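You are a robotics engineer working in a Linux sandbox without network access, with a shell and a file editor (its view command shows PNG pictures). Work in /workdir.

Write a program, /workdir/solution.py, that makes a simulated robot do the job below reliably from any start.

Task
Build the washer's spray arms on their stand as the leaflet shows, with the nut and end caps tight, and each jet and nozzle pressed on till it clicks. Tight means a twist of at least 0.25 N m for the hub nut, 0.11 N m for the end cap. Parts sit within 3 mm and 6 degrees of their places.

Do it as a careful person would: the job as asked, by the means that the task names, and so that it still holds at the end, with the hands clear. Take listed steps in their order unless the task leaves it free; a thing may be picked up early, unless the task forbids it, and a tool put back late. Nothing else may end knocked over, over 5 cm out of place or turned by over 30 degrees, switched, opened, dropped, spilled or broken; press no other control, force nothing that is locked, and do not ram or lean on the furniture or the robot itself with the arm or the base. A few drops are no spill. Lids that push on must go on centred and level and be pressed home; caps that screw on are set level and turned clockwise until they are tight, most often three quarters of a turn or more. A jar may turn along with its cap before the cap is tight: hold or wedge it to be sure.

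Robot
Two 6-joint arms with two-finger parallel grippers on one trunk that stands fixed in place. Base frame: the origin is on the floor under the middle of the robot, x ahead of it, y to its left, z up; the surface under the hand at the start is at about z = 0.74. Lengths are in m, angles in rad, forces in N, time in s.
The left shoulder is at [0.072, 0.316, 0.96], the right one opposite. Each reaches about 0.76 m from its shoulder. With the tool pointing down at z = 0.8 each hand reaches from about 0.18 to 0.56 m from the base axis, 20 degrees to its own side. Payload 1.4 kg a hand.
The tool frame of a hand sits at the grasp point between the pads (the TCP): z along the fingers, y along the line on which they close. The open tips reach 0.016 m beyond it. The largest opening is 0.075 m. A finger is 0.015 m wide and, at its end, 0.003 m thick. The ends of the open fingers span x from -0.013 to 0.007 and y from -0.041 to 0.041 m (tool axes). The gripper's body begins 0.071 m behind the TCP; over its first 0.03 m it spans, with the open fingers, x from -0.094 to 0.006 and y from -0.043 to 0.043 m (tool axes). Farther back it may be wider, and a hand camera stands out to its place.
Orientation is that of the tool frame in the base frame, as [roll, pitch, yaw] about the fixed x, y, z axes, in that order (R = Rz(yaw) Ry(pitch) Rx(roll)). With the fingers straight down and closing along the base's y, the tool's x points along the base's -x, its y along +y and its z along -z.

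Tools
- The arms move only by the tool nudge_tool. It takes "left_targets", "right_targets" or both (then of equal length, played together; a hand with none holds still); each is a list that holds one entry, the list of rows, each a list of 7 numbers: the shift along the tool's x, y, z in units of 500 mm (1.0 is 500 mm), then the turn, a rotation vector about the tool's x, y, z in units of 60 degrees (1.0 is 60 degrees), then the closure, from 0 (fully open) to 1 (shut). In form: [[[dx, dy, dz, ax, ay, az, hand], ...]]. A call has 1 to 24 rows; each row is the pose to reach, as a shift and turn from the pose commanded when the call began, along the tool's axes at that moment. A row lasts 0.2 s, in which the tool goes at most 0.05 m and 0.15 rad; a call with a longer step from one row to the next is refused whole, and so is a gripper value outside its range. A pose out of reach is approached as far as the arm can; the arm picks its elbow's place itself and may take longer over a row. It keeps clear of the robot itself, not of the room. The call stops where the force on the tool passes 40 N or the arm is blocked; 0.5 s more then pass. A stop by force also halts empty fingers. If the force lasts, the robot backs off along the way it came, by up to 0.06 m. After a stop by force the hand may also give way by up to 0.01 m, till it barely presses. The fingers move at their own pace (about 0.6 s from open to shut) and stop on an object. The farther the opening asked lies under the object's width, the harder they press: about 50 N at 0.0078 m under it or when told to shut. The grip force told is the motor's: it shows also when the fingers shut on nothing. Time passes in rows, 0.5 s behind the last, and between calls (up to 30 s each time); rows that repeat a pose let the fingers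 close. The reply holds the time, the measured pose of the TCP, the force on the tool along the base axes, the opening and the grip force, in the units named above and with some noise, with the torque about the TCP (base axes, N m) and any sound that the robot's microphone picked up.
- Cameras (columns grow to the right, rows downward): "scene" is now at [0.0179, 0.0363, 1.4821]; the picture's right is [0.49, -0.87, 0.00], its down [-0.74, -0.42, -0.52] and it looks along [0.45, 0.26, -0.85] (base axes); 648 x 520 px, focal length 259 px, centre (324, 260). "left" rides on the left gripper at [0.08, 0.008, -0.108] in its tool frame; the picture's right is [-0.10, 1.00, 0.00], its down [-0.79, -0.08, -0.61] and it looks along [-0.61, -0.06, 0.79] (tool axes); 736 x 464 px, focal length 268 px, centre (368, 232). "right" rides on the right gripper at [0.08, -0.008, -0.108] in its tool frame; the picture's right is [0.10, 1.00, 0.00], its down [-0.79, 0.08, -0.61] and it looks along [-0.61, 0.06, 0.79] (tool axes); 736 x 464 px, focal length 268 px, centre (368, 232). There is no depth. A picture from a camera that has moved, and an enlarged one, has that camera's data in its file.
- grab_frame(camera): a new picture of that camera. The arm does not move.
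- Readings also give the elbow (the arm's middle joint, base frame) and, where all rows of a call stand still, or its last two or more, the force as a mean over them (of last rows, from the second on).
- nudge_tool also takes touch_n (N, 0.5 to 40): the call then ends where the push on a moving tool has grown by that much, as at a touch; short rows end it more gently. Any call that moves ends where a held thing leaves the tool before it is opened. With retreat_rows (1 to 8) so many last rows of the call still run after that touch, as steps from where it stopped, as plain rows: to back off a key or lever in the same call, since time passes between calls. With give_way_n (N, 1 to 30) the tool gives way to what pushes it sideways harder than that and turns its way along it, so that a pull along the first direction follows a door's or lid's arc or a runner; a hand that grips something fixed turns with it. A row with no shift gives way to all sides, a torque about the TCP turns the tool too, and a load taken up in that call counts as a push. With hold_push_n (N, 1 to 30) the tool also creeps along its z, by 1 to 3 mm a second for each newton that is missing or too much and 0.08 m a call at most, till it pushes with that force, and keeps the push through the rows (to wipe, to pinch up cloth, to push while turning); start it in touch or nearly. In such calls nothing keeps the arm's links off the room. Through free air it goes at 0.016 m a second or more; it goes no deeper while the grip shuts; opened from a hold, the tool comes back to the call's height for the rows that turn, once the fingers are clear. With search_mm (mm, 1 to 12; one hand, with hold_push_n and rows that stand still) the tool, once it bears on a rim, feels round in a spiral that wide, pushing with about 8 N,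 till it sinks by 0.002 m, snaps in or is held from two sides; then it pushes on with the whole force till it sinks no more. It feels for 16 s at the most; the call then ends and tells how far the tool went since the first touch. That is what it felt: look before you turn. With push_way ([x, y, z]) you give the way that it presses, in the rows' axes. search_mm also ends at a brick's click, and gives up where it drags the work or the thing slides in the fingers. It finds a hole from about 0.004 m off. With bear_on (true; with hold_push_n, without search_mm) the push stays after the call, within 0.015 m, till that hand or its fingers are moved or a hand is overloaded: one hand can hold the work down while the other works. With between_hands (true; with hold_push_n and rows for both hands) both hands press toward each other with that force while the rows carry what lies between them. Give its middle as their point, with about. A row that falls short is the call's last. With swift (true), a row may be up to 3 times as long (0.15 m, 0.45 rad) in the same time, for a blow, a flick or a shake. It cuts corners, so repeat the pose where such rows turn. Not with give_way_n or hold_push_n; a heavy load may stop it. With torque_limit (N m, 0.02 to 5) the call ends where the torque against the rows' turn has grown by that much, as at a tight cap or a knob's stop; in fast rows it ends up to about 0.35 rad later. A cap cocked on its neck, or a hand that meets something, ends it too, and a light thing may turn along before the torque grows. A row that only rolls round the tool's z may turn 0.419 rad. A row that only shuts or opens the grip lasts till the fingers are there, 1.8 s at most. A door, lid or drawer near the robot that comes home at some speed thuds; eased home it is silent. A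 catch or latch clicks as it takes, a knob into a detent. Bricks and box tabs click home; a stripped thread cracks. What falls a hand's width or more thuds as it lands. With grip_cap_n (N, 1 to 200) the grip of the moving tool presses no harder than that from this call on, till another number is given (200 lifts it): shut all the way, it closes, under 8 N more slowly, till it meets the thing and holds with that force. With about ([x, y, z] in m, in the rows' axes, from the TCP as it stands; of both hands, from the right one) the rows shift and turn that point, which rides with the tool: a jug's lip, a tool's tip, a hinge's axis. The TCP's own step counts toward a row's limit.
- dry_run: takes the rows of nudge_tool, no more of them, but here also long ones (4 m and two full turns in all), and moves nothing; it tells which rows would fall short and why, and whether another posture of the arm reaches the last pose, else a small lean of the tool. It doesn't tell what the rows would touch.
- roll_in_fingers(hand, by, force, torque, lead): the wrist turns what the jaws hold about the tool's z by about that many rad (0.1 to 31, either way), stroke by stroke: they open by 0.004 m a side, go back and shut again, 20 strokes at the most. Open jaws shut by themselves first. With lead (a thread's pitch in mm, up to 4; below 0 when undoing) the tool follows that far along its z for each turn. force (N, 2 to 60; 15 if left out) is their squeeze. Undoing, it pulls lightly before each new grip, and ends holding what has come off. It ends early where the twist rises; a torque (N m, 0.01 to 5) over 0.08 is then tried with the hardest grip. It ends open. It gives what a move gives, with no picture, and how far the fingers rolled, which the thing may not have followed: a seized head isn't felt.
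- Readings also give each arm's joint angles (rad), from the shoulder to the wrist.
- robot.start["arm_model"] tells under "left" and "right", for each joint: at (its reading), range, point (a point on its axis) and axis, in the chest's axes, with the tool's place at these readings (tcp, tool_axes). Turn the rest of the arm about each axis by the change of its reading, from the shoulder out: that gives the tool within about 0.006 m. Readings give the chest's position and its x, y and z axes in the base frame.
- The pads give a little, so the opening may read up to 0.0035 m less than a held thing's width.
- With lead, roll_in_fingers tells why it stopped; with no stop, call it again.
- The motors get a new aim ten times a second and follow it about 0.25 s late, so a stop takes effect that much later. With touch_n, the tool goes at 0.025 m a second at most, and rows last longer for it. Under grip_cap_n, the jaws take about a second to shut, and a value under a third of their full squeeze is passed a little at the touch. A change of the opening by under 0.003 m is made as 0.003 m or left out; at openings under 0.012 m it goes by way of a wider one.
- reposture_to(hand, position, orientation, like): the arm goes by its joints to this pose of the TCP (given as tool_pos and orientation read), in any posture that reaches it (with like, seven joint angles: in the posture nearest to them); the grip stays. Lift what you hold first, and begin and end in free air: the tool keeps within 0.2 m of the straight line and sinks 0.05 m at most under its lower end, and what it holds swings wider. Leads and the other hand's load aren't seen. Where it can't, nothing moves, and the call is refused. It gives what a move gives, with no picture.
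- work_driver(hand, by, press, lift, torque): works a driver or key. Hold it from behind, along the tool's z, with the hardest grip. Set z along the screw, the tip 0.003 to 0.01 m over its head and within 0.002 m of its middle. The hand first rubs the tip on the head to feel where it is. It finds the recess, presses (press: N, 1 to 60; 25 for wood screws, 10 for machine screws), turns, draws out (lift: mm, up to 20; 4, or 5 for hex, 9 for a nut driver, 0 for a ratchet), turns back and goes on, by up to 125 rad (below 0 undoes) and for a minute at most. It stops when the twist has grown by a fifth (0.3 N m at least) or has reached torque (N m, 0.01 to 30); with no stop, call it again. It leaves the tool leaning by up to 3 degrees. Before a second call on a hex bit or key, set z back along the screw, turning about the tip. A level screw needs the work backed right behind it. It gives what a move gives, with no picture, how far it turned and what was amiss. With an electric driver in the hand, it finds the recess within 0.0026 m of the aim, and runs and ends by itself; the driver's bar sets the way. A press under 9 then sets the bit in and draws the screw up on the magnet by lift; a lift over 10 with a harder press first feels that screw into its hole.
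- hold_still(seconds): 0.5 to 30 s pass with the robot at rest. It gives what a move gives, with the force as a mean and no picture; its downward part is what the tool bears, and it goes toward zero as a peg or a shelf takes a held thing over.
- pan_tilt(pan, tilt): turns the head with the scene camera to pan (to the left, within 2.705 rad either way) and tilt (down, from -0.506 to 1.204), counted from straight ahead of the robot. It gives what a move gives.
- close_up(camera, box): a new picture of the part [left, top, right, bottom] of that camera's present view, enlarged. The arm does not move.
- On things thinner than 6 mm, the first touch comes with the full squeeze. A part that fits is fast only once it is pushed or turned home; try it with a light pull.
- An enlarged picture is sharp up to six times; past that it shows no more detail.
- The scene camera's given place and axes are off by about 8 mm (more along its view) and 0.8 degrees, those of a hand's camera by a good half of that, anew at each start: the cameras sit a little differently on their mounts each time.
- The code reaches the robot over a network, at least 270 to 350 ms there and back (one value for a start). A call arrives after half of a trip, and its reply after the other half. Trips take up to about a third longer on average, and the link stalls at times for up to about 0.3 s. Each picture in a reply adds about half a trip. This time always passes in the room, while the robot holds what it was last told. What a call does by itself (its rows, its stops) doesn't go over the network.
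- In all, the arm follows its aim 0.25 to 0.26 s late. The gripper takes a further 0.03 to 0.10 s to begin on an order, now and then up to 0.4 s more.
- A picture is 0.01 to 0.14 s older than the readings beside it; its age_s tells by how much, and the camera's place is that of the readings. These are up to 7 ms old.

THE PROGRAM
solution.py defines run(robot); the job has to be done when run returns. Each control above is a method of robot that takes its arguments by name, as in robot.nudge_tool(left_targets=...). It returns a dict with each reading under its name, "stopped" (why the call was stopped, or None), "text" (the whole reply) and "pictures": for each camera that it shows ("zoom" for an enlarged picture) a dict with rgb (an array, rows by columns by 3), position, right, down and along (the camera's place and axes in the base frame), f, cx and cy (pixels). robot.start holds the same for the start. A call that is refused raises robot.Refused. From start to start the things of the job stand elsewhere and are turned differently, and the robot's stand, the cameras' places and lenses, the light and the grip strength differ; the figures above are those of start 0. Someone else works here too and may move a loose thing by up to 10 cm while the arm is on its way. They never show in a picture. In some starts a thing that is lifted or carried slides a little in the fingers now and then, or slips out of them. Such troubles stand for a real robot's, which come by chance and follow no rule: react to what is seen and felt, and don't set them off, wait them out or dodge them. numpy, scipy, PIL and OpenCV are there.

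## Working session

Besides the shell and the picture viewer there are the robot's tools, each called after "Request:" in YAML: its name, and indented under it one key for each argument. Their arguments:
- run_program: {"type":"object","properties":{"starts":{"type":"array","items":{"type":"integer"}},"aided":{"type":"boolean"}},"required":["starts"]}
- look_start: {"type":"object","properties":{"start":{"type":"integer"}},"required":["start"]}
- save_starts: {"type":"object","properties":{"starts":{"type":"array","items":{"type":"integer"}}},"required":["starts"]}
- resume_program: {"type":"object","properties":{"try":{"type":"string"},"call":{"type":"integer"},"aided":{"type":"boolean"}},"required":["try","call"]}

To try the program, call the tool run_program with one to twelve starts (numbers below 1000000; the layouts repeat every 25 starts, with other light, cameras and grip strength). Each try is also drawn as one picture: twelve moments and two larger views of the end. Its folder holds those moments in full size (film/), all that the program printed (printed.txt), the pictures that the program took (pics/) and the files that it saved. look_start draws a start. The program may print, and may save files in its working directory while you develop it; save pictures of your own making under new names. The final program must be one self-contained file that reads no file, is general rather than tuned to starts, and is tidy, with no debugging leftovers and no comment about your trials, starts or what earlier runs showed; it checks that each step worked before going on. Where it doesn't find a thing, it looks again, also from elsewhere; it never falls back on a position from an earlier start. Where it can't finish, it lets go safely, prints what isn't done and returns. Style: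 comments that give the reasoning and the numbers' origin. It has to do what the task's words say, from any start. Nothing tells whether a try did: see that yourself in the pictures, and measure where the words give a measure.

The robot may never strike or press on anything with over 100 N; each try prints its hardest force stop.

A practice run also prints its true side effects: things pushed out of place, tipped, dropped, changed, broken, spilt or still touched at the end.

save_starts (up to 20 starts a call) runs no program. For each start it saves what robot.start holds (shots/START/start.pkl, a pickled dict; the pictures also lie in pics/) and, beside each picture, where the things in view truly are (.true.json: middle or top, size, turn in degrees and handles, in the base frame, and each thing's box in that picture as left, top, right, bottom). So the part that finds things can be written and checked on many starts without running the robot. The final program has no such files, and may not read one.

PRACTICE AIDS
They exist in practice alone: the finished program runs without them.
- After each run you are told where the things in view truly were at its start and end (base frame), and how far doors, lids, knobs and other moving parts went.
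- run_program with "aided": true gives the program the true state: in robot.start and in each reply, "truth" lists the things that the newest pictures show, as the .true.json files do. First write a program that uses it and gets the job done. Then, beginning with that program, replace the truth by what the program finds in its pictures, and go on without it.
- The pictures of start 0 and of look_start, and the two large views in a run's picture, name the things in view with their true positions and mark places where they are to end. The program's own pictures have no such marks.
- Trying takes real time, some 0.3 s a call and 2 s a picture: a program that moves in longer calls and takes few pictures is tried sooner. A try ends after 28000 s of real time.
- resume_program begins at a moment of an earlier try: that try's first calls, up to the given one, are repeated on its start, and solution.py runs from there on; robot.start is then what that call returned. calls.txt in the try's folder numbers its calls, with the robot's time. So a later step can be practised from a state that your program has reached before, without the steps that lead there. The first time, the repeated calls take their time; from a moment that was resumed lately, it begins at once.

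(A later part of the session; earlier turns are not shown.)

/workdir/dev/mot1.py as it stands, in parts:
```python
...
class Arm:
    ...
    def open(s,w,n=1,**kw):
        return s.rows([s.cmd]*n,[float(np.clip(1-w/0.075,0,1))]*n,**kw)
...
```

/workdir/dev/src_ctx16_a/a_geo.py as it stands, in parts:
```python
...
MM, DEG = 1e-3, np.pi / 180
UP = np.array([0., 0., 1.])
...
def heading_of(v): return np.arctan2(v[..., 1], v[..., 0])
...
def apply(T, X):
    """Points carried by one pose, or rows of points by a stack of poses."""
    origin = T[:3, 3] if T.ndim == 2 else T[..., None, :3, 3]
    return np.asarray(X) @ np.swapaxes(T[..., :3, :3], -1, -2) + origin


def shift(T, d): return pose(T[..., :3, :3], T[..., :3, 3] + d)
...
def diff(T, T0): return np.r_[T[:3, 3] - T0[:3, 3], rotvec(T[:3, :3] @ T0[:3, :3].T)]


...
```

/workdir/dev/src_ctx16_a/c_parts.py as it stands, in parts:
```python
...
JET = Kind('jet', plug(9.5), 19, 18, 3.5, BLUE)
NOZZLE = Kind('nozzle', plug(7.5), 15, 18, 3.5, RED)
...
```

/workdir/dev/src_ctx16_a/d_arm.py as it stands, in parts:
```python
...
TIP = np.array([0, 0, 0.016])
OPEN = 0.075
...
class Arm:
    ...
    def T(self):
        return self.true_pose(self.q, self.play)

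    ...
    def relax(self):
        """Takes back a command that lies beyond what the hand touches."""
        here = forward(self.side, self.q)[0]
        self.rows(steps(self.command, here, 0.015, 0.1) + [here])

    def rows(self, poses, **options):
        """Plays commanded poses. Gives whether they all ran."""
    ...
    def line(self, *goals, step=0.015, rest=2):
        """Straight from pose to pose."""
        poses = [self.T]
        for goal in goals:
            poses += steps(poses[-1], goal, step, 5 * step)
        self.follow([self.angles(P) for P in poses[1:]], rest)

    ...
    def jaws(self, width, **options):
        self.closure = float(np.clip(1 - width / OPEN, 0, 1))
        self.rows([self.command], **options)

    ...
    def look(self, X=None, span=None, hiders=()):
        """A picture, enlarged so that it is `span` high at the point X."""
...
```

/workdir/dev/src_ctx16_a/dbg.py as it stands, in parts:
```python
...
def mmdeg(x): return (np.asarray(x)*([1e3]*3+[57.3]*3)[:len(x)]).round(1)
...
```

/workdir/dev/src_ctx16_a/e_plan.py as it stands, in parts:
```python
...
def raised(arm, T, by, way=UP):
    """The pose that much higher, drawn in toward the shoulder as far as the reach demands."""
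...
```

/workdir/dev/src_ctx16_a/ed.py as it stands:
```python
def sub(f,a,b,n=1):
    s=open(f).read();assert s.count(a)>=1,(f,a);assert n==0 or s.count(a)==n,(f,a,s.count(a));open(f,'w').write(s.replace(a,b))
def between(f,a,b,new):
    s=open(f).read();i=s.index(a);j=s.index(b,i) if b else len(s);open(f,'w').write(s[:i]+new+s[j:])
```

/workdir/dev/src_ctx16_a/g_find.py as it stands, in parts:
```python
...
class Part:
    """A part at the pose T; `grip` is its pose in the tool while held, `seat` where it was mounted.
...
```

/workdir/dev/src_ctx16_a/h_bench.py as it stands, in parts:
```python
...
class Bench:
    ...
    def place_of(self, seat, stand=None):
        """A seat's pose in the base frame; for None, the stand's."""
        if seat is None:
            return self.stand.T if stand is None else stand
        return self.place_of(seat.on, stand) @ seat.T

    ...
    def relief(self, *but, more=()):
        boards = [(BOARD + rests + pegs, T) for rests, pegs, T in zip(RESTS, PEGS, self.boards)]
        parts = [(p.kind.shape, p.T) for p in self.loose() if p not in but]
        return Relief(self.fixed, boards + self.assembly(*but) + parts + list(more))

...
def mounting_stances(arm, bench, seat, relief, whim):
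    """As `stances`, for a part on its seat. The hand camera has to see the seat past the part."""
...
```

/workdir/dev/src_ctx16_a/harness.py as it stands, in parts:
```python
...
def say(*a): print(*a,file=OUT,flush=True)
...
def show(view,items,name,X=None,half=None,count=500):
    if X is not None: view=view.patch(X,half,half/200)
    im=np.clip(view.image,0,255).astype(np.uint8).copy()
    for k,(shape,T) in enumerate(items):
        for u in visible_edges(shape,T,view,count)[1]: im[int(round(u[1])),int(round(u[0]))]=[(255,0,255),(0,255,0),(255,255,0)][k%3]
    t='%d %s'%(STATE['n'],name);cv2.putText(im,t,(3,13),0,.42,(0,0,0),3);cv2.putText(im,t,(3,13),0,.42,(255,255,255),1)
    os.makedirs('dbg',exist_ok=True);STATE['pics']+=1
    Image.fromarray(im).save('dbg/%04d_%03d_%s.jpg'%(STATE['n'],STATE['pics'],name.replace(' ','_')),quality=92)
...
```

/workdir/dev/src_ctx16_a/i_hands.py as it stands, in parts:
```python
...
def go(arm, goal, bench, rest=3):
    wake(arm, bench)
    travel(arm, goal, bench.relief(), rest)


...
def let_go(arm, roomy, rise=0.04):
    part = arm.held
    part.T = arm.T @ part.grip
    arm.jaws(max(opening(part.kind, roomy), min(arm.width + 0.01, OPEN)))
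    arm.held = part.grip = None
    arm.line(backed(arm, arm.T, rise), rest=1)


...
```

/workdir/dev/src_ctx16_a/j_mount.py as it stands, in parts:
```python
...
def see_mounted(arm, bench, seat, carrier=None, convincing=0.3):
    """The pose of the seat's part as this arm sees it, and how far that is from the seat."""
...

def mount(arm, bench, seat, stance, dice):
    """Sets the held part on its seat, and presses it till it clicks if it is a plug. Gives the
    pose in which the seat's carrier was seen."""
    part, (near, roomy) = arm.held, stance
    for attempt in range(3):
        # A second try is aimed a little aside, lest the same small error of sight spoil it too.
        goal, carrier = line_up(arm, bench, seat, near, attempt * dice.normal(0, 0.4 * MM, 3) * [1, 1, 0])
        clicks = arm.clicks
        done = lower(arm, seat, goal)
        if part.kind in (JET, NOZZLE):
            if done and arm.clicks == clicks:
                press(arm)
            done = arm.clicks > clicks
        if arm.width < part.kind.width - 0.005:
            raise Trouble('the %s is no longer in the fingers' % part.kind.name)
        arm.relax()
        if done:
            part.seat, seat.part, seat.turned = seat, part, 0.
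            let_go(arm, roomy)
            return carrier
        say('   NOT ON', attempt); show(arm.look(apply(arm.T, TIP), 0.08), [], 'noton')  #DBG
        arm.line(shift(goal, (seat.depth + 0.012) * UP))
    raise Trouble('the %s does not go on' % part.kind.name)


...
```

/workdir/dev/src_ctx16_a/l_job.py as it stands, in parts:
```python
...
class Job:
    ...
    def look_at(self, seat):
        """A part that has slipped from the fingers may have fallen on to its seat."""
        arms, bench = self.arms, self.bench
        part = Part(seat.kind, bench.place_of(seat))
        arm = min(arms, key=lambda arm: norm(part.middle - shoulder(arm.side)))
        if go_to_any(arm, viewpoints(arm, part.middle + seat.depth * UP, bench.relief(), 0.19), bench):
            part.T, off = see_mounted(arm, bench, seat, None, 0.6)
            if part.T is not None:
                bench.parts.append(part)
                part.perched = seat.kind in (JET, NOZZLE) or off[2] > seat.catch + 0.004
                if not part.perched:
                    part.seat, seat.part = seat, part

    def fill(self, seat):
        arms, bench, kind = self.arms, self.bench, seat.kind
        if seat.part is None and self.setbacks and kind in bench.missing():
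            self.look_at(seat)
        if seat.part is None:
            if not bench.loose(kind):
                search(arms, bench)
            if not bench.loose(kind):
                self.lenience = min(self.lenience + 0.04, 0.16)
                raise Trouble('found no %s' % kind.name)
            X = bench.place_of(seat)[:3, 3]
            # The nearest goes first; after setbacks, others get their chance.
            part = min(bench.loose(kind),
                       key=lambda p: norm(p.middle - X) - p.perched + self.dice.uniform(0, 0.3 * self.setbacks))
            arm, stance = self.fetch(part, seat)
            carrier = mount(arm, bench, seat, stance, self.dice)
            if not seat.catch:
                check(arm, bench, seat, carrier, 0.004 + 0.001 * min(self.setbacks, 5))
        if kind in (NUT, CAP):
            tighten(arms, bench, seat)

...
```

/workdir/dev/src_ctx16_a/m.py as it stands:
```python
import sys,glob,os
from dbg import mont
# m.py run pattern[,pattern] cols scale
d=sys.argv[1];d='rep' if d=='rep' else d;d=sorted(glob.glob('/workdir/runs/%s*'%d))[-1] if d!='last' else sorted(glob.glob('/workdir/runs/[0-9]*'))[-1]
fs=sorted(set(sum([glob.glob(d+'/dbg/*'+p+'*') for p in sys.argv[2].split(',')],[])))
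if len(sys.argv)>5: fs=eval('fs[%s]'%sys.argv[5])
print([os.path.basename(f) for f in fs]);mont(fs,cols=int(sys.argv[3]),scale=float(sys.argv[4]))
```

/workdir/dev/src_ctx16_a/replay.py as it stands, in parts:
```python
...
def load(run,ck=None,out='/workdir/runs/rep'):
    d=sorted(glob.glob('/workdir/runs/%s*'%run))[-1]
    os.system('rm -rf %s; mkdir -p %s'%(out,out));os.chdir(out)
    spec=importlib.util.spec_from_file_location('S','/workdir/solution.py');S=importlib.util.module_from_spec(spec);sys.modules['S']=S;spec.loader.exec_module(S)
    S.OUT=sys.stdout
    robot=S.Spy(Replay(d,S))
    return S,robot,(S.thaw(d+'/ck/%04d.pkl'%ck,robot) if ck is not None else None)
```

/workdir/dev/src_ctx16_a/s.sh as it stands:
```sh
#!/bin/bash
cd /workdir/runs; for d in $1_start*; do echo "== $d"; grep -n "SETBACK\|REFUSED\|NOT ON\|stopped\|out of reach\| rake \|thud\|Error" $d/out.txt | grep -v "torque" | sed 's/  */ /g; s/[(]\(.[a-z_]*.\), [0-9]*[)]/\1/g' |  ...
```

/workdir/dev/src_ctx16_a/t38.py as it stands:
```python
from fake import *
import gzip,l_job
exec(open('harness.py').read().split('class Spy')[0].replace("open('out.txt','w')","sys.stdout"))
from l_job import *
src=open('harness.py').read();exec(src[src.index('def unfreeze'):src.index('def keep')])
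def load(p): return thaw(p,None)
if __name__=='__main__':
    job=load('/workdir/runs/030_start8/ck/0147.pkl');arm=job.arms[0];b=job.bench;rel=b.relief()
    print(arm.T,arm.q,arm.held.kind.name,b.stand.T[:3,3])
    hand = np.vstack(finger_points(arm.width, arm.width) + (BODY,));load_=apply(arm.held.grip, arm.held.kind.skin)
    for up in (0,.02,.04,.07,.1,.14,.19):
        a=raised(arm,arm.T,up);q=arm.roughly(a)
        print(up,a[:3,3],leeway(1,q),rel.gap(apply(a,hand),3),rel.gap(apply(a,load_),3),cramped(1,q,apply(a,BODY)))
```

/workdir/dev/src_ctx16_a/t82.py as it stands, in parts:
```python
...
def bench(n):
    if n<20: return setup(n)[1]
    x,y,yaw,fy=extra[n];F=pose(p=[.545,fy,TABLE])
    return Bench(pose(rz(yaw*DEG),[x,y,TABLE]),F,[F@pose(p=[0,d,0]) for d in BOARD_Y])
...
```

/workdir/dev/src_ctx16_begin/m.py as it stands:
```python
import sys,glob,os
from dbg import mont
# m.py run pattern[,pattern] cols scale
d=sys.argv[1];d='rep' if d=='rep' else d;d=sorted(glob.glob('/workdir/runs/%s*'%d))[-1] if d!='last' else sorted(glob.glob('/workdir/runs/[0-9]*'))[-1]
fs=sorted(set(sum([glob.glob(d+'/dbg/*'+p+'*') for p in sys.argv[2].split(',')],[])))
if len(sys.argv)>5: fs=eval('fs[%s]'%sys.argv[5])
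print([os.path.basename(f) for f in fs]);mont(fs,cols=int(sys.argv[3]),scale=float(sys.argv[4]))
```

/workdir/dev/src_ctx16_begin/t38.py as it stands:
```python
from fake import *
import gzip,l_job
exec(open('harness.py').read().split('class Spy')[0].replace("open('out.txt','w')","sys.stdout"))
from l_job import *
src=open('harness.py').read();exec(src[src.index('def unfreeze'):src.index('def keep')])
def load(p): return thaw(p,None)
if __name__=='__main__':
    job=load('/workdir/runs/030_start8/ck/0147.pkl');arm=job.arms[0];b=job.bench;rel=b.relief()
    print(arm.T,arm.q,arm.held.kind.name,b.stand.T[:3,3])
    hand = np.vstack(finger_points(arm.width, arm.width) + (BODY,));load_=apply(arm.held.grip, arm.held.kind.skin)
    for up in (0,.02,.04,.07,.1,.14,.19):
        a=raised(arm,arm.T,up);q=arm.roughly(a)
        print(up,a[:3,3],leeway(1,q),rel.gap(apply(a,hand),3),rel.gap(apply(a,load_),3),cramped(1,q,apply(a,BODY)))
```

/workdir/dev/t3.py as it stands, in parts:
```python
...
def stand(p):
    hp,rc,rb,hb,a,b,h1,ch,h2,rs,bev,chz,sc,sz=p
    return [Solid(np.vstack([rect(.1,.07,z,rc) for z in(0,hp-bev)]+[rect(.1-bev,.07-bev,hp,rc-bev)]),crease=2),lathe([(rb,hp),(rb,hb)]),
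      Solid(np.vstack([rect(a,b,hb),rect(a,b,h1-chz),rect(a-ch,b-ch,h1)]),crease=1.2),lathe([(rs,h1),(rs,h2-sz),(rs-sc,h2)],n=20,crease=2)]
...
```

View /workdir/pics/a.png

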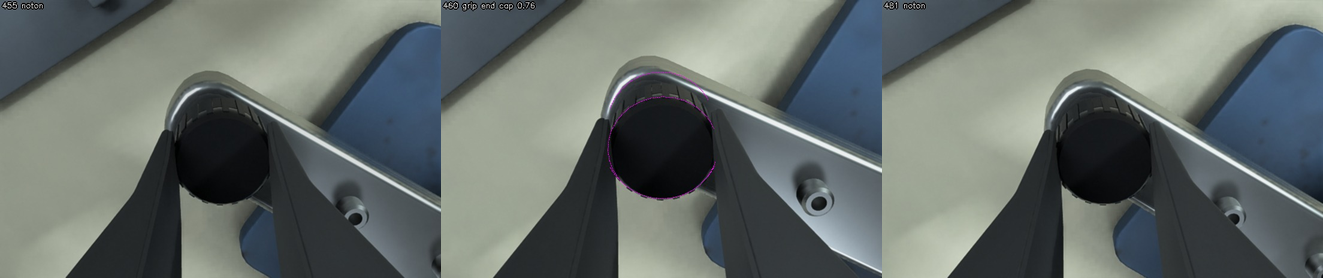

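```bash
cd /workdir/src; sed -n 95,330p d_arm.py; python - <<'EOF'
import pickle,numpy as np
L=pickle.load(open('/workdir/runs/052_start59/log.pkl','rb'))
for e in L:
    if 425<=e[0]<=492 and e[1]=='nudge_tool' and 'left_tool_pos' in e[3]:
        r=e[3];rows=e[2].get('left_targets',[[]])[0]
        print(e[0],len(rows),np.round(np.array(rows[-1][:3])*500,0) if rows else '',np.round(np.array(r['left_tool_pos'])*1000),r['left_force'],r['left_grip_width'],r.get('stopped') or '')
EOF
```

```text
    # What parts the readings from the truth, and the spread expected of each: joint offsets,
    # the camera's mount, the arm's place in the head camera's world, sag per N m, and backlash.
    OFFSET, MOUNT, BASE, SAG, BACKLASH = (slice(6 * i, 6 * i + 6) for i in range(5))
    SPREAD = np.r_[.03, .012, .012, [.045] * 3, .005, .004, .006, [.006] * 3, [.01] * 3, .008, .008, .014,
                   1e-5, .0006, .0006, [.004] * 3, [.001] * 6]
    USUAL = np.r_[np.zeros(18), np.array([0, .04, .02, .2, .15, 0, .12, .04, .04, .06, .16, .09]) * DEG]
    MOST_MADE_UP = 0.15     # rad; see `believe`
    # A moving joint trails its command by about this much, because of its friction, and
    # comes to rest at random within about SCATTER of that.
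    TRAIL = np.array([.45, .7, 1.05, 1.35, .95, .7]) * DEG
    TRAIL_PER_NM = np.array([0, .09, 0, 0, 0, 0]) * DEG
    STIFFNESS = np.array([80, 80, 80, 20, 10, 10])      # N m a rad, from force and lag under load
    SCATTER = np.array([.12, .35, .3, .4, .2, .2]) * DEG

    def __init__(self, robot, hand):
        self.robot, self.hand, self.side = robot, hand, SIDES[hand]
        self.believe(self.USUAL)
        self.friction = np.array([[1, 1.12, 1.15, 1, 1, 1], [1, 0.87, 0.82, 1, 1, 1]])     # backward, forward
        self.q, self.play = inverse(self.side, self.reading(robot.start)), np.zeros(6)
        self.mount = inv(self.reading(robot.start)) @ camera_pose(robot.start['pictures'][hand])
        self.whole = robot.start['pictures'][hand]
        self.closure, self.held, self.parked, self.other, self.clicks = 0., None, False, None, 0
        self.twisted = False        # whether the last stop came from a torque limit
        self.stops = []             # the poses of all other stops
        self.take(robot.start)
        self.restate()

    def reading(self, reply):
        R = Rotation.from_euler('xyz', reply[self.hand + '_orientation']).as_matrix()
        return pose(R, reply[self.hand + '_tool_pos'])

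    def note_pose(self, T):
        q = inverse(self.side, T)
        if not np.isnan(q).any():
            # Each gear lies on the side of its backlash that it was last driven to.
            self.q, self.play = q, np.clip(self.play + (q - self.q) / (0.15 * DEG), -1, 1)

    def take(self, reply):
        self.reply, self.width = reply, reply[self.hand + '_grip_width']
        self.clicks += 'snap' in reply['text'] or 'click' in reply['text']
        self.note_pose(self.reading(reply))
        return reply

    def call(self, name, **arguments):
        return self.take(getattr(self.robot, name)(**arguments))

    # -- readings and truth

    def believe(self, errors):
        """Takes these errors as the arm's. The hand cameras show that the tip's error is taken out
        again by one rigid motion, which suits the space before the shoulder. The joints make that
        motion up, but by a limited angle, so it fades where the elbow is nearly straight."""
        self.errors, centre = errors, pose(p=shoulder(self.side))
        self.base = moved(centre, errors[self.BASE]) @ inv(centre)
        self.made_up = np.eye(4)
        postures = [np.array([yaw, lean, bend, np.pi - lean - bend, 0, 0])
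                    for yaw in (-0.4, 0.4) for lean, bend in ((0.3, 2.), (0.3, 1.55), (0.85, 1.3))]
        read, true = (np.array([forward(self.side, q + k * self.twist(q, 0))[0][:3, 3] for q in postures])
                      for k in (0, 1))
        R = Rotation.align_vectors(read - read.mean(0), true - true.mean(0))[0].as_matrix()
        self.made_up = pose(R, read.mean(0) - R @ true.mean(0))

    def limited(self, change):
        return change / np.maximum(1, np.abs(change).max(-1, keepdims=True) / self.MOST_MADE_UP)

    def twist(self, q, play):
        """How far the joints truly are from these readings."""
        e, T = self.errors, forward(self.side, q)[0]
        J = jacobian(self.side, q, T[:3, 3])
        change = J.T @ np.linalg.solve(J @ J.T + 1e-4 * np.eye(6), diff(self.made_up @ T, T))
        sag = e[self.SAG] * weight_torques(self.side, q)
        return e[self.OFFSET] + sag - e[self.BACKLASH] * play + self.limited(change)

    @property
    def lens(self):
        return moved(self.mount, self.errors[self.MOUNT])

    def true_pose(self, q, play):
        return self.base @ forward(self.side, q + self.twist(q, play))[0]

    @property
    def T(self):
        return self.true_pose(self.q, self.play)

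    def levers(self, point):
        """The Jacobian at a point that is given in the tool's axes."""
        q = self.q + self.twist(self.q, self.play)
        return jacobian(self.side, q, apply(forward(self.side, q)[0], point))

    def roughly(self, T):
        """Motor angles for a stack of true poses, leaving out sag and backlash."""
        true, plain = (inverse(self.side, inv(B) @ T) for B in (self.base, self.base @ self.made_up))
        change = np.where(np.isnan(plain[..., 2:3]), [0, -0.5, 1, -0.5, 0, 0], true - plain)
        return true - self.limited(change) - self.errors[self.OFFSET]

    def angles(self, T):
        true, q = inverse(self.side, inv(self.base) @ T), self.roughly(T)
        if leeway(self.side, q) < 0.02:
            raise Trouble('out of reach')
        for _ in range(4):
            q = true - self.twist(q, np.clip(self.play + (q - self.q) / (0.3 * DEG), -1, 1))
        return q

    # -- moving

    def restate(self, q=None):
        """Rows count from the last command, which no reply tells; this sets it anew."""
        self.aim = self.q if q is None else q
        self.command = forward(self.side, self.aim)[0]
        self.call('reposture_to', hand=self.hand, position=self.command[:3, 3].tolist(),
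                  orientation=Rotation.from_matrix(self.command[:3, :3]).as_euler('xyz').tolist(),
                  like=list(self.reply[self.hand + '_joint angles']))

    def relax(self):
        """Takes back a command that lies beyond what the hand touches."""
        here = forward(self.side, self.q)[0]
        self.rows(steps(self.command, here, 0.015, 0.1) + [here])

    def rows(self, poses, **options):
        """Plays commanded poses. Gives whether they all ran."""
        for i in range(0, len(poses), 24):
            offsets = [diff(inv(self.command) @ P, np.eye(4)) for P in poses[i:i + 24]]
            table = [[*(d[:3] / 0.5).tolist(), *(d[3:] / (60 * DEG)).tolist(), self.closure] for d in offsets]
            reply = self.call('nudge_tool', **{self.hand + '_targets': [table]}, **options)
            self.command = poses[i:i + 24][-1]
            self.aim = inverse(self.side, self.command)
            if reply['stopped'] or 'out of reach' in reply['text']:
                self.twisted = 'torque' in (reply['stopped'] or '')
                self.stops += [] if self.twisted else [self.T]
                self.restate()
                return False
        return True

    def trail(self, q, way):
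        friction = np.where(way > 0, self.friction[1], self.friction[0])
        return friction * (self.TRAIL + self.TRAIL_PER_NM * np.abs(weight_torques(self.side, q)))

    def droop(self, q):
        """How much the joints give under the held part's weight."""
        if self.held is None or not self.held.kind.kg:
            return 0
        return jacobian(self.side, q, forward(self.side, q)[0][:3, 3])[2] * 9.81 * self.held.kind.kg / self.STIFFNESS

    def follow(self, path, rest=2, **stop):
        """Leads the motors through these angles. Each command runs ahead of a moving joint by
        as much as friction holds it back; on a short way, by as much as it does already. A joint
        that is to stand still is slackened, or it would slip while the others move."""
        start, lag = self.q, self.aim - self.q - self.droop(self.q)
        lead = np.clip(lag, -0.35 * self.trail(start, -1), 0.35 * self.trail(start, 1))
        at, reversed_at, poses = start, start, [self.command]
        for q in path:
            moves, way = np.abs(q - at) > 0.12 * DEG, np.sign(q - at)
            trail = self.trail(q, way)
            taut = (np.abs(q - start) < 3.5 * DEG) & (way * lag > 0.7 * trail)
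            reversed_at = np.where(moves & (way * lead < 0), at, reversed_at)
            lead, at = np.where(moves, np.where(taut, lag, way * trail), lead), np.where(moves, q, at)
            aim = at + lead + self.droop(q)
            aim[2] = max(aim[2], KINK + 2 * DEG)
            poses += steps(poses[-1], forward(self.side, aim)[0], 0.049, 0.147)
        if not self.rows(poses[1:] + poses[-1:] * rest, **stop):
            if stop and self.twisted:
                return False
            raise Trouble('the %s arm was stopped on its way' % self.hand)
        TRAILS.append((self.side, start, at, lead, self.q, len(poses), path[-3:], self.held and self.held.kind.name))  #DBG
        # Friction differs from arm to arm; each long move tells a little more of it.
        felt = np.clip(np.sign(lead) * (at + lead - self.q) / self.trail(at, lead), 0.5, 1.5)
        self.friction *= np.where((np.abs(at - reversed_at) > 3 * DEG) & [lead < 0, lead > 0], felt, 1) ** 0.08
        return True

    def strain(self, goal):
        """A short move under load: the command stays as far ahead as the load has made it."""
        command = forward(self.side, self.angles(goal) + self.aim - self.q)[0]
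        if not self.rows(steps(self.command, command, 0.012, 0.06) + [command]):
            raise Trouble('the %s arm was stopped under its load' % self.hand)

    def sweep(self, start, end, bulge):
        """The angles of `swing`, as far apart as one row can go."""
        for n in itertools.count(2):
            path = swing(start, end, bulge, n)
            P = np.array([forward(self.side, q)[0] for q in path])
            E = inv(P[:-1]) @ P[1:]
            if norm(E[:, :3, 3]).max() < 0.046 and norm(rotvec(E[:, :3, :3])).max() < 0.138:
                return list(path[1:])

    def line(self, *goals, step=0.015, rest=2):
        """Straight from pose to pose."""
        poses = [self.T]
        for goal in goals:
            poses += steps(poses[-1], goal, step, 5 * step)
        self.follow([self.angles(P) for P in poses[1:]], rest)

    def dip(self, goal, point, tries=2):
        """Takes a point of the tool to its height in `goal` by the shoulder alone: however that
        joint sticks and slips, the point keeps to one arc. Gives how much too high it ends."""
        for again in range(tries):
            high = (apply(self.T, point) - apply(goal, point))[2]
            if (high if again else abs(high)) < 1.2 * MM:
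                break
            change = np.eye(6)[1] * high / -self.levers(point)[2, 1]
            self.follow(self.q + change * np.linspace(0, 1, 2 + int(abs(high) / 0.003))[1:, None])
            say('      dip', round(high / MM, 1), '->', mmdeg(apply(self.T, point) - apply(goal, point)), self.reply[self.hand + '_force'])  #DBG
        return (apply(self.T, point) - apply(goal, point))[2]

    def settle(self, goal, point, within, free_spin=False, tries=4):
        """Brings a point of the tool on to the arc along which `dip` takes it to its place in
        `goal`. A joint that starts to move jumps and stops a little at random, so only the
        fewest and finest that will do are used. A lean of 1 degree counts like 0.35 mm; a round
        part may spin almost freely."""
        weight = np.r_[1, 1, 0, np.array([0.35, 0.35, 0.15 if free_spin else 0.6]) * MM / DEG]
        for left in range(tries, -1, -1):
            T, J = self.T, self.levers(point)
            along_arc = weight[:, None] * (np.eye(6) - np.outer(J[:, 1] / J[2, 1], np.eye(6)[2]))
            miss = along_arc @ np.r_[apply(goal, point) - apply(T, point), diff(goal, T)[3:] * (1, 1, not free_spin)]
            J, best, change = along_arc @ J, 0.8 * norm(miss) ** 2, None
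            for used in map(np.array, itertools.product((False, True), repeat=6)):
                if used.any() and not used[1]:
                    d = np.zeros(6)
                    d[used] = np.linalg.lstsq(J[:, used], miss, rcond=0.01)[0]
                    d = np.sign(d) * np.maximum(np.abs(d), 1.1 * self.SCATTER)
                    cost = norm(J @ d - miss) ** 2 + np.sum((J * (self.SCATTER + 0.05 * np.abs(d)))[:, used] ** 2)
                    if cost < best:
                        best, change = cost, d
            if norm(miss) < within or change is None or not left:
                say('      settled', mmdeg(miss / np.where(weight, weight, 1)), 'high', mmdeg(apply(T, point) - apply(goal, point))[2])  #DBG
                return
            slack = self.errors[self.BACKLASH] * (np.sign(change) - self.play) * (change != 0)
            self.follow([self.q + change + slack])
            say('      settle', mmdeg(miss / np.where(weight, weight, 1)), (change / DEG).round(2))  #DBG

    def poise(self, goal, point, within, free_spin=False, least=0.001):
        """Settles at least so high over the goal, and near enough to dip."""
        high = lambda: (apply(self.T, point) - apply(goal, point))[2]
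        for _ in range(2):
            if not least + 0.001 < high() < 0.012:
                self.dip(shift(goal, 0.006 * UP), point, 1)
            self.settle(goal, point, within, free_spin)
425 3 [ 4. -1. -2.] [437.  59. 850.] [-0.2, 1.3, -0.3] 0.0265 
426 3 [ 1.  1. -0.] [437.  59. 850.] [-4.9, 1.6, -1.0] 0.0265 
427 3 [ 1. -1. -0.] [436.  58. 851.] [-0.3, 0.3, 1.2] 0.0265 
428 8 [-12.   7.  25.] [434.  57. 848.] [-6.1, 3.3, 7.9] 0.0265 
429 7 [-4.  4. 14.] [433.  55. 844.] [-7.8, 4.0, 9.4] 0.0265 
430 4 [ 14.  -5. -33.] [433.  55. 847.] [2.2, 0.2, 2.5] 0.0265 
432 4 [  4.  -1. -19.] [433.  55. 848.] [11.1, -5.9, -3.5] 0.0264 
433 8 [  8.   1. -33.] [433.  57. 850.] [-3.9, -2.3, -15.4] 0.0264 
437 4 [-21.   5.  54.] [435.  58. 847.] [0.8, -3.2, 1.6] 0.0263 
438 3 [-1.  1.  1.] [435.  59. 846.] [-3.3, -1.2, 1.6] 0.0263 
439 3 [-4. -0.  1.] [436.  59. 846.] [2.4, -3.1, 2.4] 0.0263 
440 3 [-4.  2.  0.] [436.  59. 846.] [3.8, -2.6, 3.3] 0.0263 
441 3 [-3.  1.  1.] [435.  59. 846.] [0.3, -1.9, 1.7] 0.0263 
444 3 [-3. -4.  1.] [436.  59. 845.] [-0.7, -0.4, 3.9] 0.0263 
445 3 [-0. -1.  0.] [437.  59. 845.] [1.6, -1.0, 4.1] 0.0263 
446 3 [-0. -0. -0.] [438.  59. 846.] [1.2, -0.4, 4.9] 0.0263 
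449 3 [-3. -2. -0.] [440.  59. 845.] [0.5, -1.0, 4.6] 0.0263 
450 3 [ 1. -1. -1.] [440.  60. 845.] [-1.7, -0.7, 3.4] 0.0263 
451 3 [ 0. -0. -1.] [441.  60. 845.] [-1.2, -1.1, 4.5] 0.0263 
452 8 [15.  6. 18.] [440.  58. 845.] [-9.6, 4.1, 7.0] 0.0263 
453 8 [-1.  4. 14.] [440.  57. 844.] [-8.6, 5.0, 11.2] 0.0263 
454 4 [ 12.  -6. -40.] [440.  57. 846.] [2.4, 0.0, 2.7] 0.0263 
456 4 [-6.  6. -4.] [440.  60. 847.] [-10.1, 1.2, -1.9] 0.0263 
457 8 [  5.  -2. -42.] [440.  62. 850.] [-8.4, -1.9, -14.0] 0.0263 
461 5 [-23.   1.  49.] [445.  64. 846.] [-1.2, -4.4, 1.0] 0.0263 
462 3 [ 8.  1. -1.] [444.  63. 846.] [-2.0, -2.1, 1.4] 0.0263 
463 3 [-2.  1.  0.] [444.  64. 846.] [2.4, -2.5, 1.2] 0.0263 
464 3 [-2.  2.  1.] [444.  64. 846.] [-4.1, -2.5, 0.9] 0.0263 
465 3 [-2.  1.  1.] [444.  64. 846.] [1.7, -3.1, 3.2] 0.0263 
468 3 [-6. -4.  1.] [445.  64. 845.] [-1.0, -0.9, 2.8] 0.0263 
469 3 [-4. -1.  1.] [445.  63. 845.] [-1.9, -1.6, 4.1] 0.0263 
470 3 [12. -4. -8.] [445.  63. 846.] [-2.5, -3.0, 0.5] 0.0263 
471 3 [-5. -1. -3.] [446.  64. 846.] [-2.8, -3.6, -1.0] 0.0263 
474 3 [ 6. -0.  5.] [446.  63. 845.] [-4.0, 0.1, 0.5] 0.0263 
475 3 [-4. -1.  2.] [446.  63. 845.] [-1.3, 0.2, 2.1] 0.0263 
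476 3 [-4.  0.  1.] [446.  63. 845.] [-3.0, 0.0, 2.4] 0.0264 
477 3 [-3.  0.  1.] [446.  63. 845.] [-5.2, -0.1, 2.5] 0.0264 
478 8 [17. 10. 18.] [444.  61. 844.] [-9.1, 4.0, 6.1] 0.0264 
479 8 [-1.  4. 15.] [444.  60. 843.] [-8.3, 5.0, 11.6] 0.0264 
480 4 [ 12.  -4. -41.] [444.  60. 846.] [2.5, -0.1, 1.6] 0.0264 
482 4 [-12.   3. -12.] [444.  64. 847.] [-9.5, -2.0, -5.2] 0.0263 
484 13 [132.  52.  98.] [373.   0. 843.] [7.8, 14.6, 25.4] 0.0264 
485 10 [-9. -2. 33.] [366.  -2. 832.] [3.9, 18.0, 34.5] 0.0267 
486 24 [-51.  28. -17.] [369.   4. 834.] [0.1, 9.0, 26.8] 0.0267 
487 5 [-0.  3.  9.] [368.   4. 832.] [-1.4, 9.4, 29.5] 0.0268 
488 24 [-6.  2. -5.] [368.   5. 833.] [-0.4, 7.1, 27.1] 0.0269 
489 4 [-0.  2.  6.] [368.   5. 831.] [-0.1, 8.3, 28.2] 0.0269 
490 1 [0. 0. 0.] [362.   5. 814.] [0.1, 0.4, 2.5] 0.0469 stopped in row 1 (left hand): the force on the tool passed its limit at 40 N (the readings are from after the stop); the commanded pose is now the measured one
492 4 [ 16.  -0. -57.] [366.   1. 854.] [-0.5, 1.8, -4.1] 0.0459 
```

```bash
cd /workdir/src; sed -n 522,574p ../runs/052_start59/out.txt | grep -n "flat\|rating" | cut -c1-200; cat t72.py | head -30; ls ../runs/052_start59/pics | awk -F_ '$1>=490 && $1<=502' | tr '\n' ' '; cat fake.py; sed -n '/^def refine/,/^class Search/p' b_vis.py
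```

```text
6:   flat 0.36 [-6.4 -0.  -0. ] [0.8 0.4 1.7 0.1 0.1 0.3]
7:   rating 0.4890502
8:   flat 0.97 [-1.2  0.  -0. ] [0.4 0.2 0.8 0.1 0.1 0.1]
import sys,pickle,numpy as np
# history of a thing's true place
run,name=sys.argv[1],sys.argv[2]
log=pickle.load(open('/workdir/runs/%s/log.pkl'%run,'rb'))
last=None
for n,nm,kw,r in log:
    for t in r.get('truth') or []:
        if name==t['name']:
            k=(tuple(t['centre']),t['tilt'],t.get('turn',t.get('yaw')))
            if last is None or np.linalg.norm(np.subtract(k[0],last[0]))>0.0025 or abs(k[1]-last[1])>2: print(n,nm,round(r.get('time_s',0)),k);last=k
490_zoom.json 490_zoom.png 491_zoom.json 491_zoom.png 495_zoom.json 495_zoom.png 496_zoom.json 496_zoom.png import builtins,pickle,time,sys
from dbg import *
builtins.say=print;builtins.mmdeg=mmdeg;builtins.TRAILS=[];builtins.CANDS=[]
from k_survey import *
class Fake:
    def __init__(s,n): s.start=pickle.load(open(f'/workdir/shots/{n}/start.pkl','rb'))
    def reposture_to(s,**k): return s.start
def setup(n):
    r=Fake(n);S,B,boards,parts=pickle.load(open('/workdir/dev/bench%d.pkl'%n,'rb'))
    b=Bench(S,B,boards);b.parts=[Part([K for K in KINDS.values() if K.name==k][0],T) for k,T in parts]
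    return [Arm(r,h) for h in SIDES],b
def topview(bench,ways=()):
    h=bench.relief(more=[(STAND.shape[:1],T) for T in ways]).heights
    return np.repeat(np.clip((h[150:580,100:1000]-.735)**.5*800,0,255)[::-1,::-1,None],3,2)
def snap(b):
    for p in b.parts:
        z=p.T[:3,2];a=angle_between(z,UP)
        if leaning(p.T)<(9 if p.kind.round else 1.5)*DEG:
            a2=round(a/(np.pi/2))*np.pi/2;R=rotm(unit(np.cross(UP,z))*(a2-a))@p.T[:3,:3]
            p.T=resting(p.kind,R,p.middle,b.ground(p.kind))
        else: p.T=shift(p.T,max(0,TABLE-lowest(p.kind,p.T))*UP)
def refine(views, shape, T, expected, prior, reaches, tint=None, count=300):
    """Pulls the pose on to the pictures' edges, with an ever shorter reach (Gauss-Newton,
    with outliers weighed down). Gives the pose, the share of edge points met, and the
    pose's weight matrix."""
    H, share = prior, 0.
    for reach in reaches:
        found = []
        for view in views:
            X, uv, normal, sort = visible_edges(shape, T, view, count)
            if len(X) >= 8:
                pixels = max(2., reach * view.f / norm(apply(T, X.mean(0)) - view.eye))
                at, slope = nearest_edges(view, uv, normal, sort, pixels, tint)
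                found.append((view, X, at, normal, np.clip(slope - 0.5, 0, 1), pixels))
        for tolerance in (0.6, 0.4, 0.25, 0.18) if found else ():
            H, pull, met = prior.copy(), -prior @ diff(T, expected), []
            for view, X, at, normal, trust, pixels in found:
                W = apply(T, X)
                miss = np.sum((at - view.project(W)) * normal, 1)
                c = apply(inv(view.T), W)
                g = np.c_[normal, -np.sum(normal * c[:, :2], 1) / c[:, 2]] * view.f / c[:, 2:]
                g = g @ view.T[:3, :3].T
                J = np.c_[g, np.cross(W - T[:3, 3], g)]
                scale = max(0.5, pixels * tolerance)
                # Neighbouring points err alike, so a picture counts as 40 points at most.
                w = trust / (1 + (miss / scale) ** 2) ** 2 / scale ** 2 * min(1, 40 / len(miss))
                H += J.T @ (J * w[:, None])
                pull += J.T @ (miss * w)
                met.append((np.abs(miss) < max(1., 0.3 * pixels)) & (trust > 0.3))
            T, share = moved(T, np.linalg.solve(H, pull)), np.concatenate(met).mean()
    return T, share, H
```

```bash
cd /workdir/src; python m.py 052_start59 0504_19,0500_195 3 0.6; python - <<'EOF' 2>&1 | tail -12
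from t38 import *
for n in ('0482','0504'):
    job=load('/workdir/runs/052_start59/ck/%s.pkl'%n);b=job.bench
    print(n,b.stand.T[:3,3],heading_of(b.stand.T[:3,0])/DEG,[heading_of(s.T[:3,0])/DEG for s in b.seats[:4]])
EOF
python t72.py 052_start59 'arm stand' | tail -4
```

```text
['0500_195_bench.jpg', '0504_196_badseat.jpg', '0504_197_badseat.jpg']
0482 [0.37   0.1975 0.74  ] 114.86728616791312 [0.0, 3.9983755845143674, 0.0, 90.04954620446487]
0504 [0.3766 0.1636 0.74  ] 89.67791312690454 [0.0, 3.9983755845143674, 0.0, 90.04954620446487]
84 nudge_tool 232 ((0.369, 0.194, 0.802), 0, -64.0)
484 nudge_tool 1003 ((0.378, 0.162, 0.802), 0, -90.0)
485 nudge_tool 1006 ((0.378, 0.16, 0.804), 2, -90.0)
486 nudge_tool 1011 ((0.378, 0.162, 0.802), 0, -90.0)
```

View /workdir/pics/a.png

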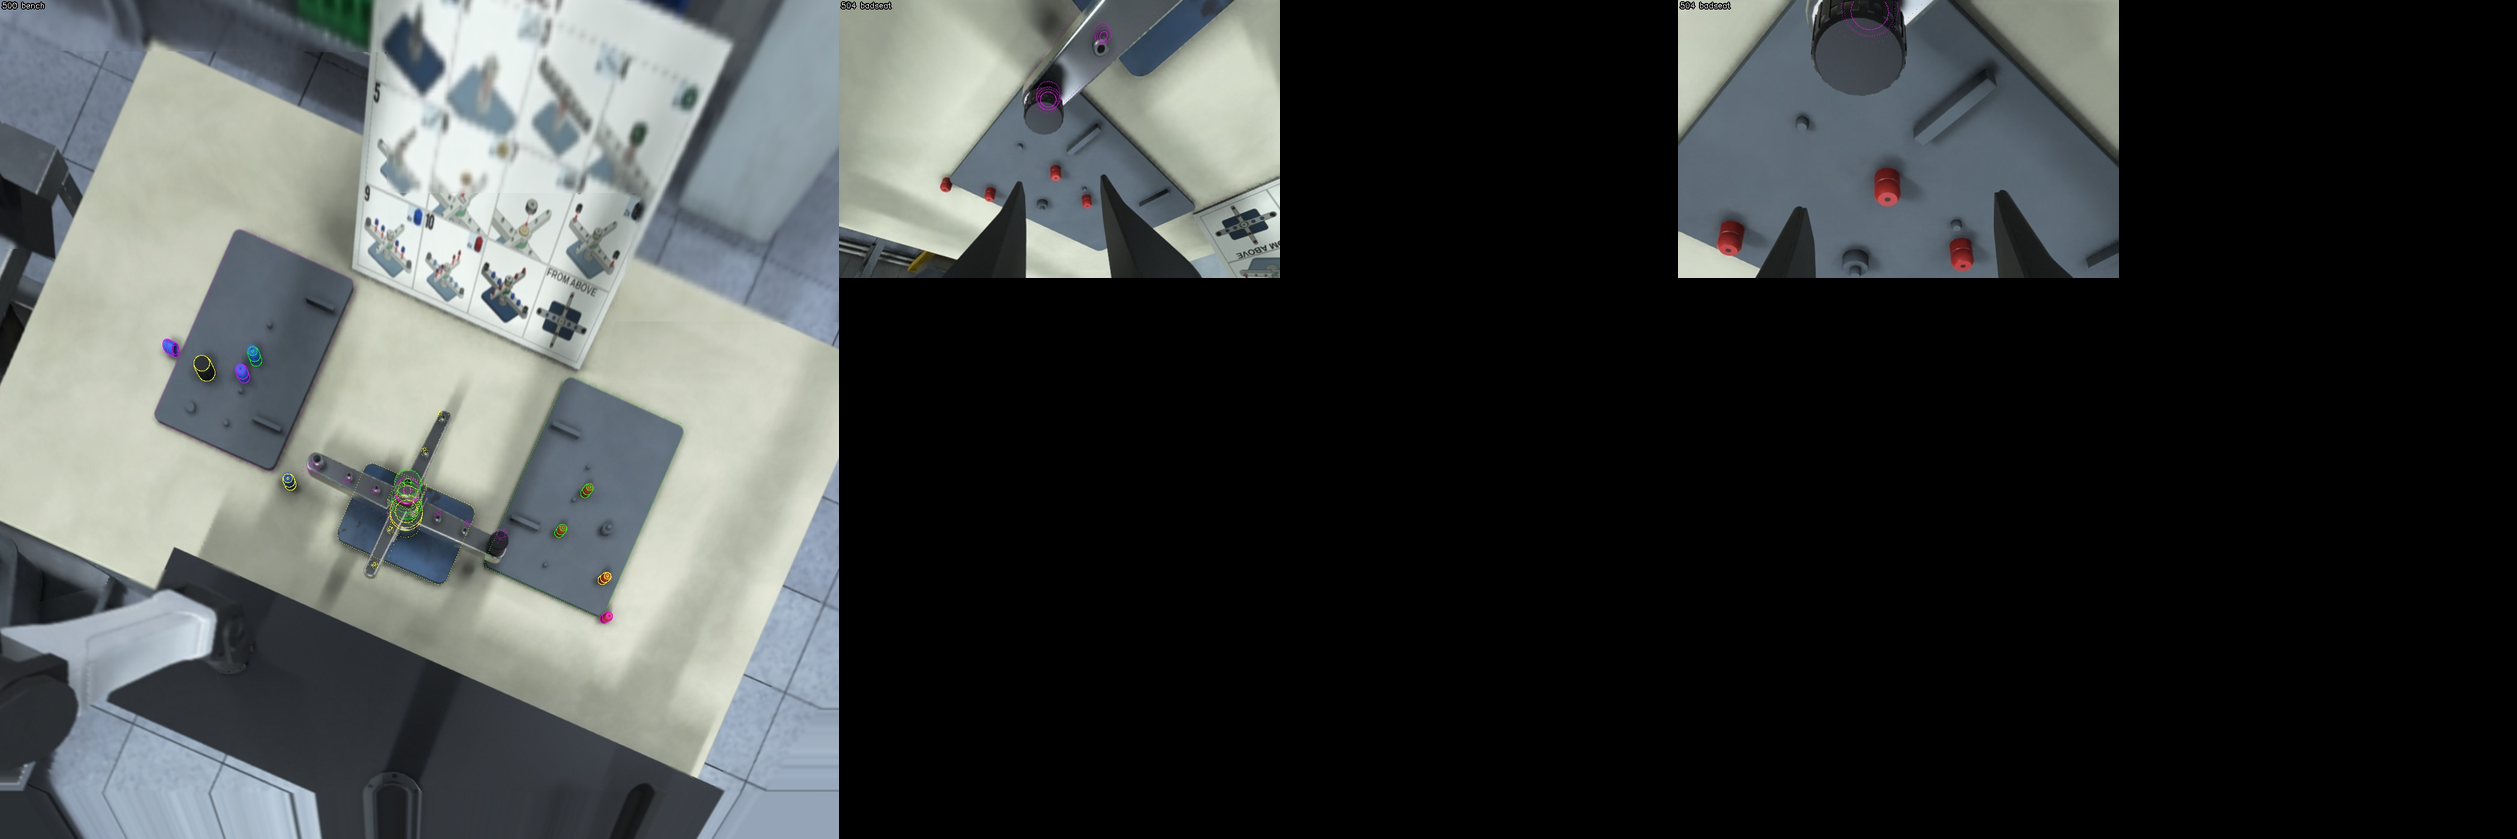

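```bash
cd /workdir/src; cat > /tmp/e.py <<'EOF'
from ed import *
sub('j_mount.py','''        arm.relax()
        if done:
            part.seat, seat.part, seat.turned = seat, part, 0.
            let_go(arm, roomy)
            return carrier
        say('   NOT ON', attempt); show(arm.look(apply(arm.T, TIP), 0.08), [], 'noton')  #DBG
        arm.line(shift(goal, (seat.depth + 0.012) * UP))
''','''        arm.relax()
        if done or not lift_off(arm, seat, goal):
            part.seat, seat.part, seat.turned = seat, part, 0.
            let_go(arm, roomy)
            return carrier
        say('   NOT ON', attempt); show(arm.look(apply(arm.T, TIP), 0.08), [], 'noton')  #DBG
''')
sub('j_mount.py','''def mount(arm, bench''','''def lift_off(arm, seat, goal):
    """Gives whether the held part comes away from its seat. One that seemed too high may have taken
    hold all the same; then the soft joints give, pulling with some 15 N, and the hand stays down."""
    over = raised(arm, goal, seat.hover)
    arm.line(shift(goal, (seat.depth + 0.012) * UP), over)
    say('   lifted', mmdeg(diff(arm.T, over)), arm.reply[arm.hand + '_force'])  #DBG
    if (over - arm.T)[2, 3] < 0.014:
        return True
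    arm.relax()
    return False


def mount(arm, bench''')
between('l_job.py','''        part = Part(seat.kind, bench.place_of(seat))
        arm = min(''','''    def fill(self''','''        part, relief = Part(seat.kind, bench.place_of(seat)), bench.relief()
        options = [(*stance, arm) for arm in arms
                   for stance in zip(*mounting_stances(arm, bench, seat, relief, self.whim))]
        cost, goal, _, arm = min(options, key=first)
        if np.isfinite(cost):
            arm.jaws(OPEN)
            go(arm, raised(arm, goal, seat.hover + 0.015), bench)
            part.T, off = see_mounted(arm, bench, seat, None, 0.6)
            if part.T is not None:
                bench.parts.append(part)
                part.perched = seat.kind in (JET, NOZZLE) or off[2] > seat.catch + 0.004
                if not part.perched:
                    part.seat, seat.part = seat, part

''')
EOF
PYTHONPATH=. python /tmp/e.py; W=230 ./s.sh 052 | grep -v "^==.*\(47\|49\|50\|51\|62\)" | grep -v "the stand is not" | head -50; grep -n "def jaws" -A22 d_arm.py
```

```text
379: NOT ON 0
== 052_start48
640: NOT ON 0
651: NOT ON 1
669: NOT ON 2
670:SETBACK the jet does not go on [fill, mount]
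== 052_start52
241:SETBACK the bearing ring is not where it was [fill, fetch]
488:SETBACK the fingers missed the thrust washer [fill, fetch, pick]
== 052_start53
450:SETBACK the end cap is not where it was [fill, fetch]
== 052_start54
667:SETBACK the jet is not where it was [fill, fetch]
805: NOT ON 0
== 052_start56
649:SETBACK no hand can get at the jet [fill, fetch, get_at, rake]
746:SETBACK the fingers missed the jet [fill, fetch, pick]
== 052_start57
655:SETBACK the nozzle has been moved [fill, fetch, pick, approach]
713:SETBACK the nozzle has been moved [fill, fetch, pick, approach]
766:SETBACK the nozzle has been moved [fill, fetch, pick, approach]
788:SETBACK the nozzle has been moved [fill, fetch, pick, approach]
== 052_start59
475: NOT ON 0
496: NOT ON 1
519: NOT ON 2
520:SETBACK the end cap does not go on [fill, mount]
526: [490 nudge_tool 1022s] {} [stopped in row 1 (left hand): the force on the tool passed its limit at 40 N (the readings are from after the stop); the commanded pose is now the measured one]
343:    def jaws(self, width, **options):
344-        self.closure = float(np.clip(1 - width / OPEN, 0, 1))
345-        self.rows([self.command], **options)
346-
347-    # -- seeing
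348-
349-    def look(self, X=None, span=None, hiders=()):
350-        """A picture, enlarged so that it is `span` high at the point X."""
351-        box = None
352-        if X is not None:
353-            c = apply(inv(self.T @ self.lens), X)
354-            f, centre = self.whole['f'], (self.whole['cx'], self.whole['cy'])
355-            box = zoom_box(self.whole, c[:2] / c[2] * f + centre, span / c[2] * f)
356-        picture = snapshot(self.robot, self.hand, box)
357-        self.note_pose(camera_pose(picture) @ inv(self.mount))
358-        return View.of(picture, self.T @ self.lens, [(finger_shapes(self.width), self.T), *hiders])
359-
360-
361-def zoom_box(whole, middle, height):
362-    """A box of the whole picture's proportions; enlarging past six times brings nothing."""
363-    size = np.array(np.shape(whole['rgb'])[1::-1])
364-    half = size / 2 * np.clip(height / size[1], 1 / 5.8, 1)
365-    middle = np.clip(middle, half, size - half)
```

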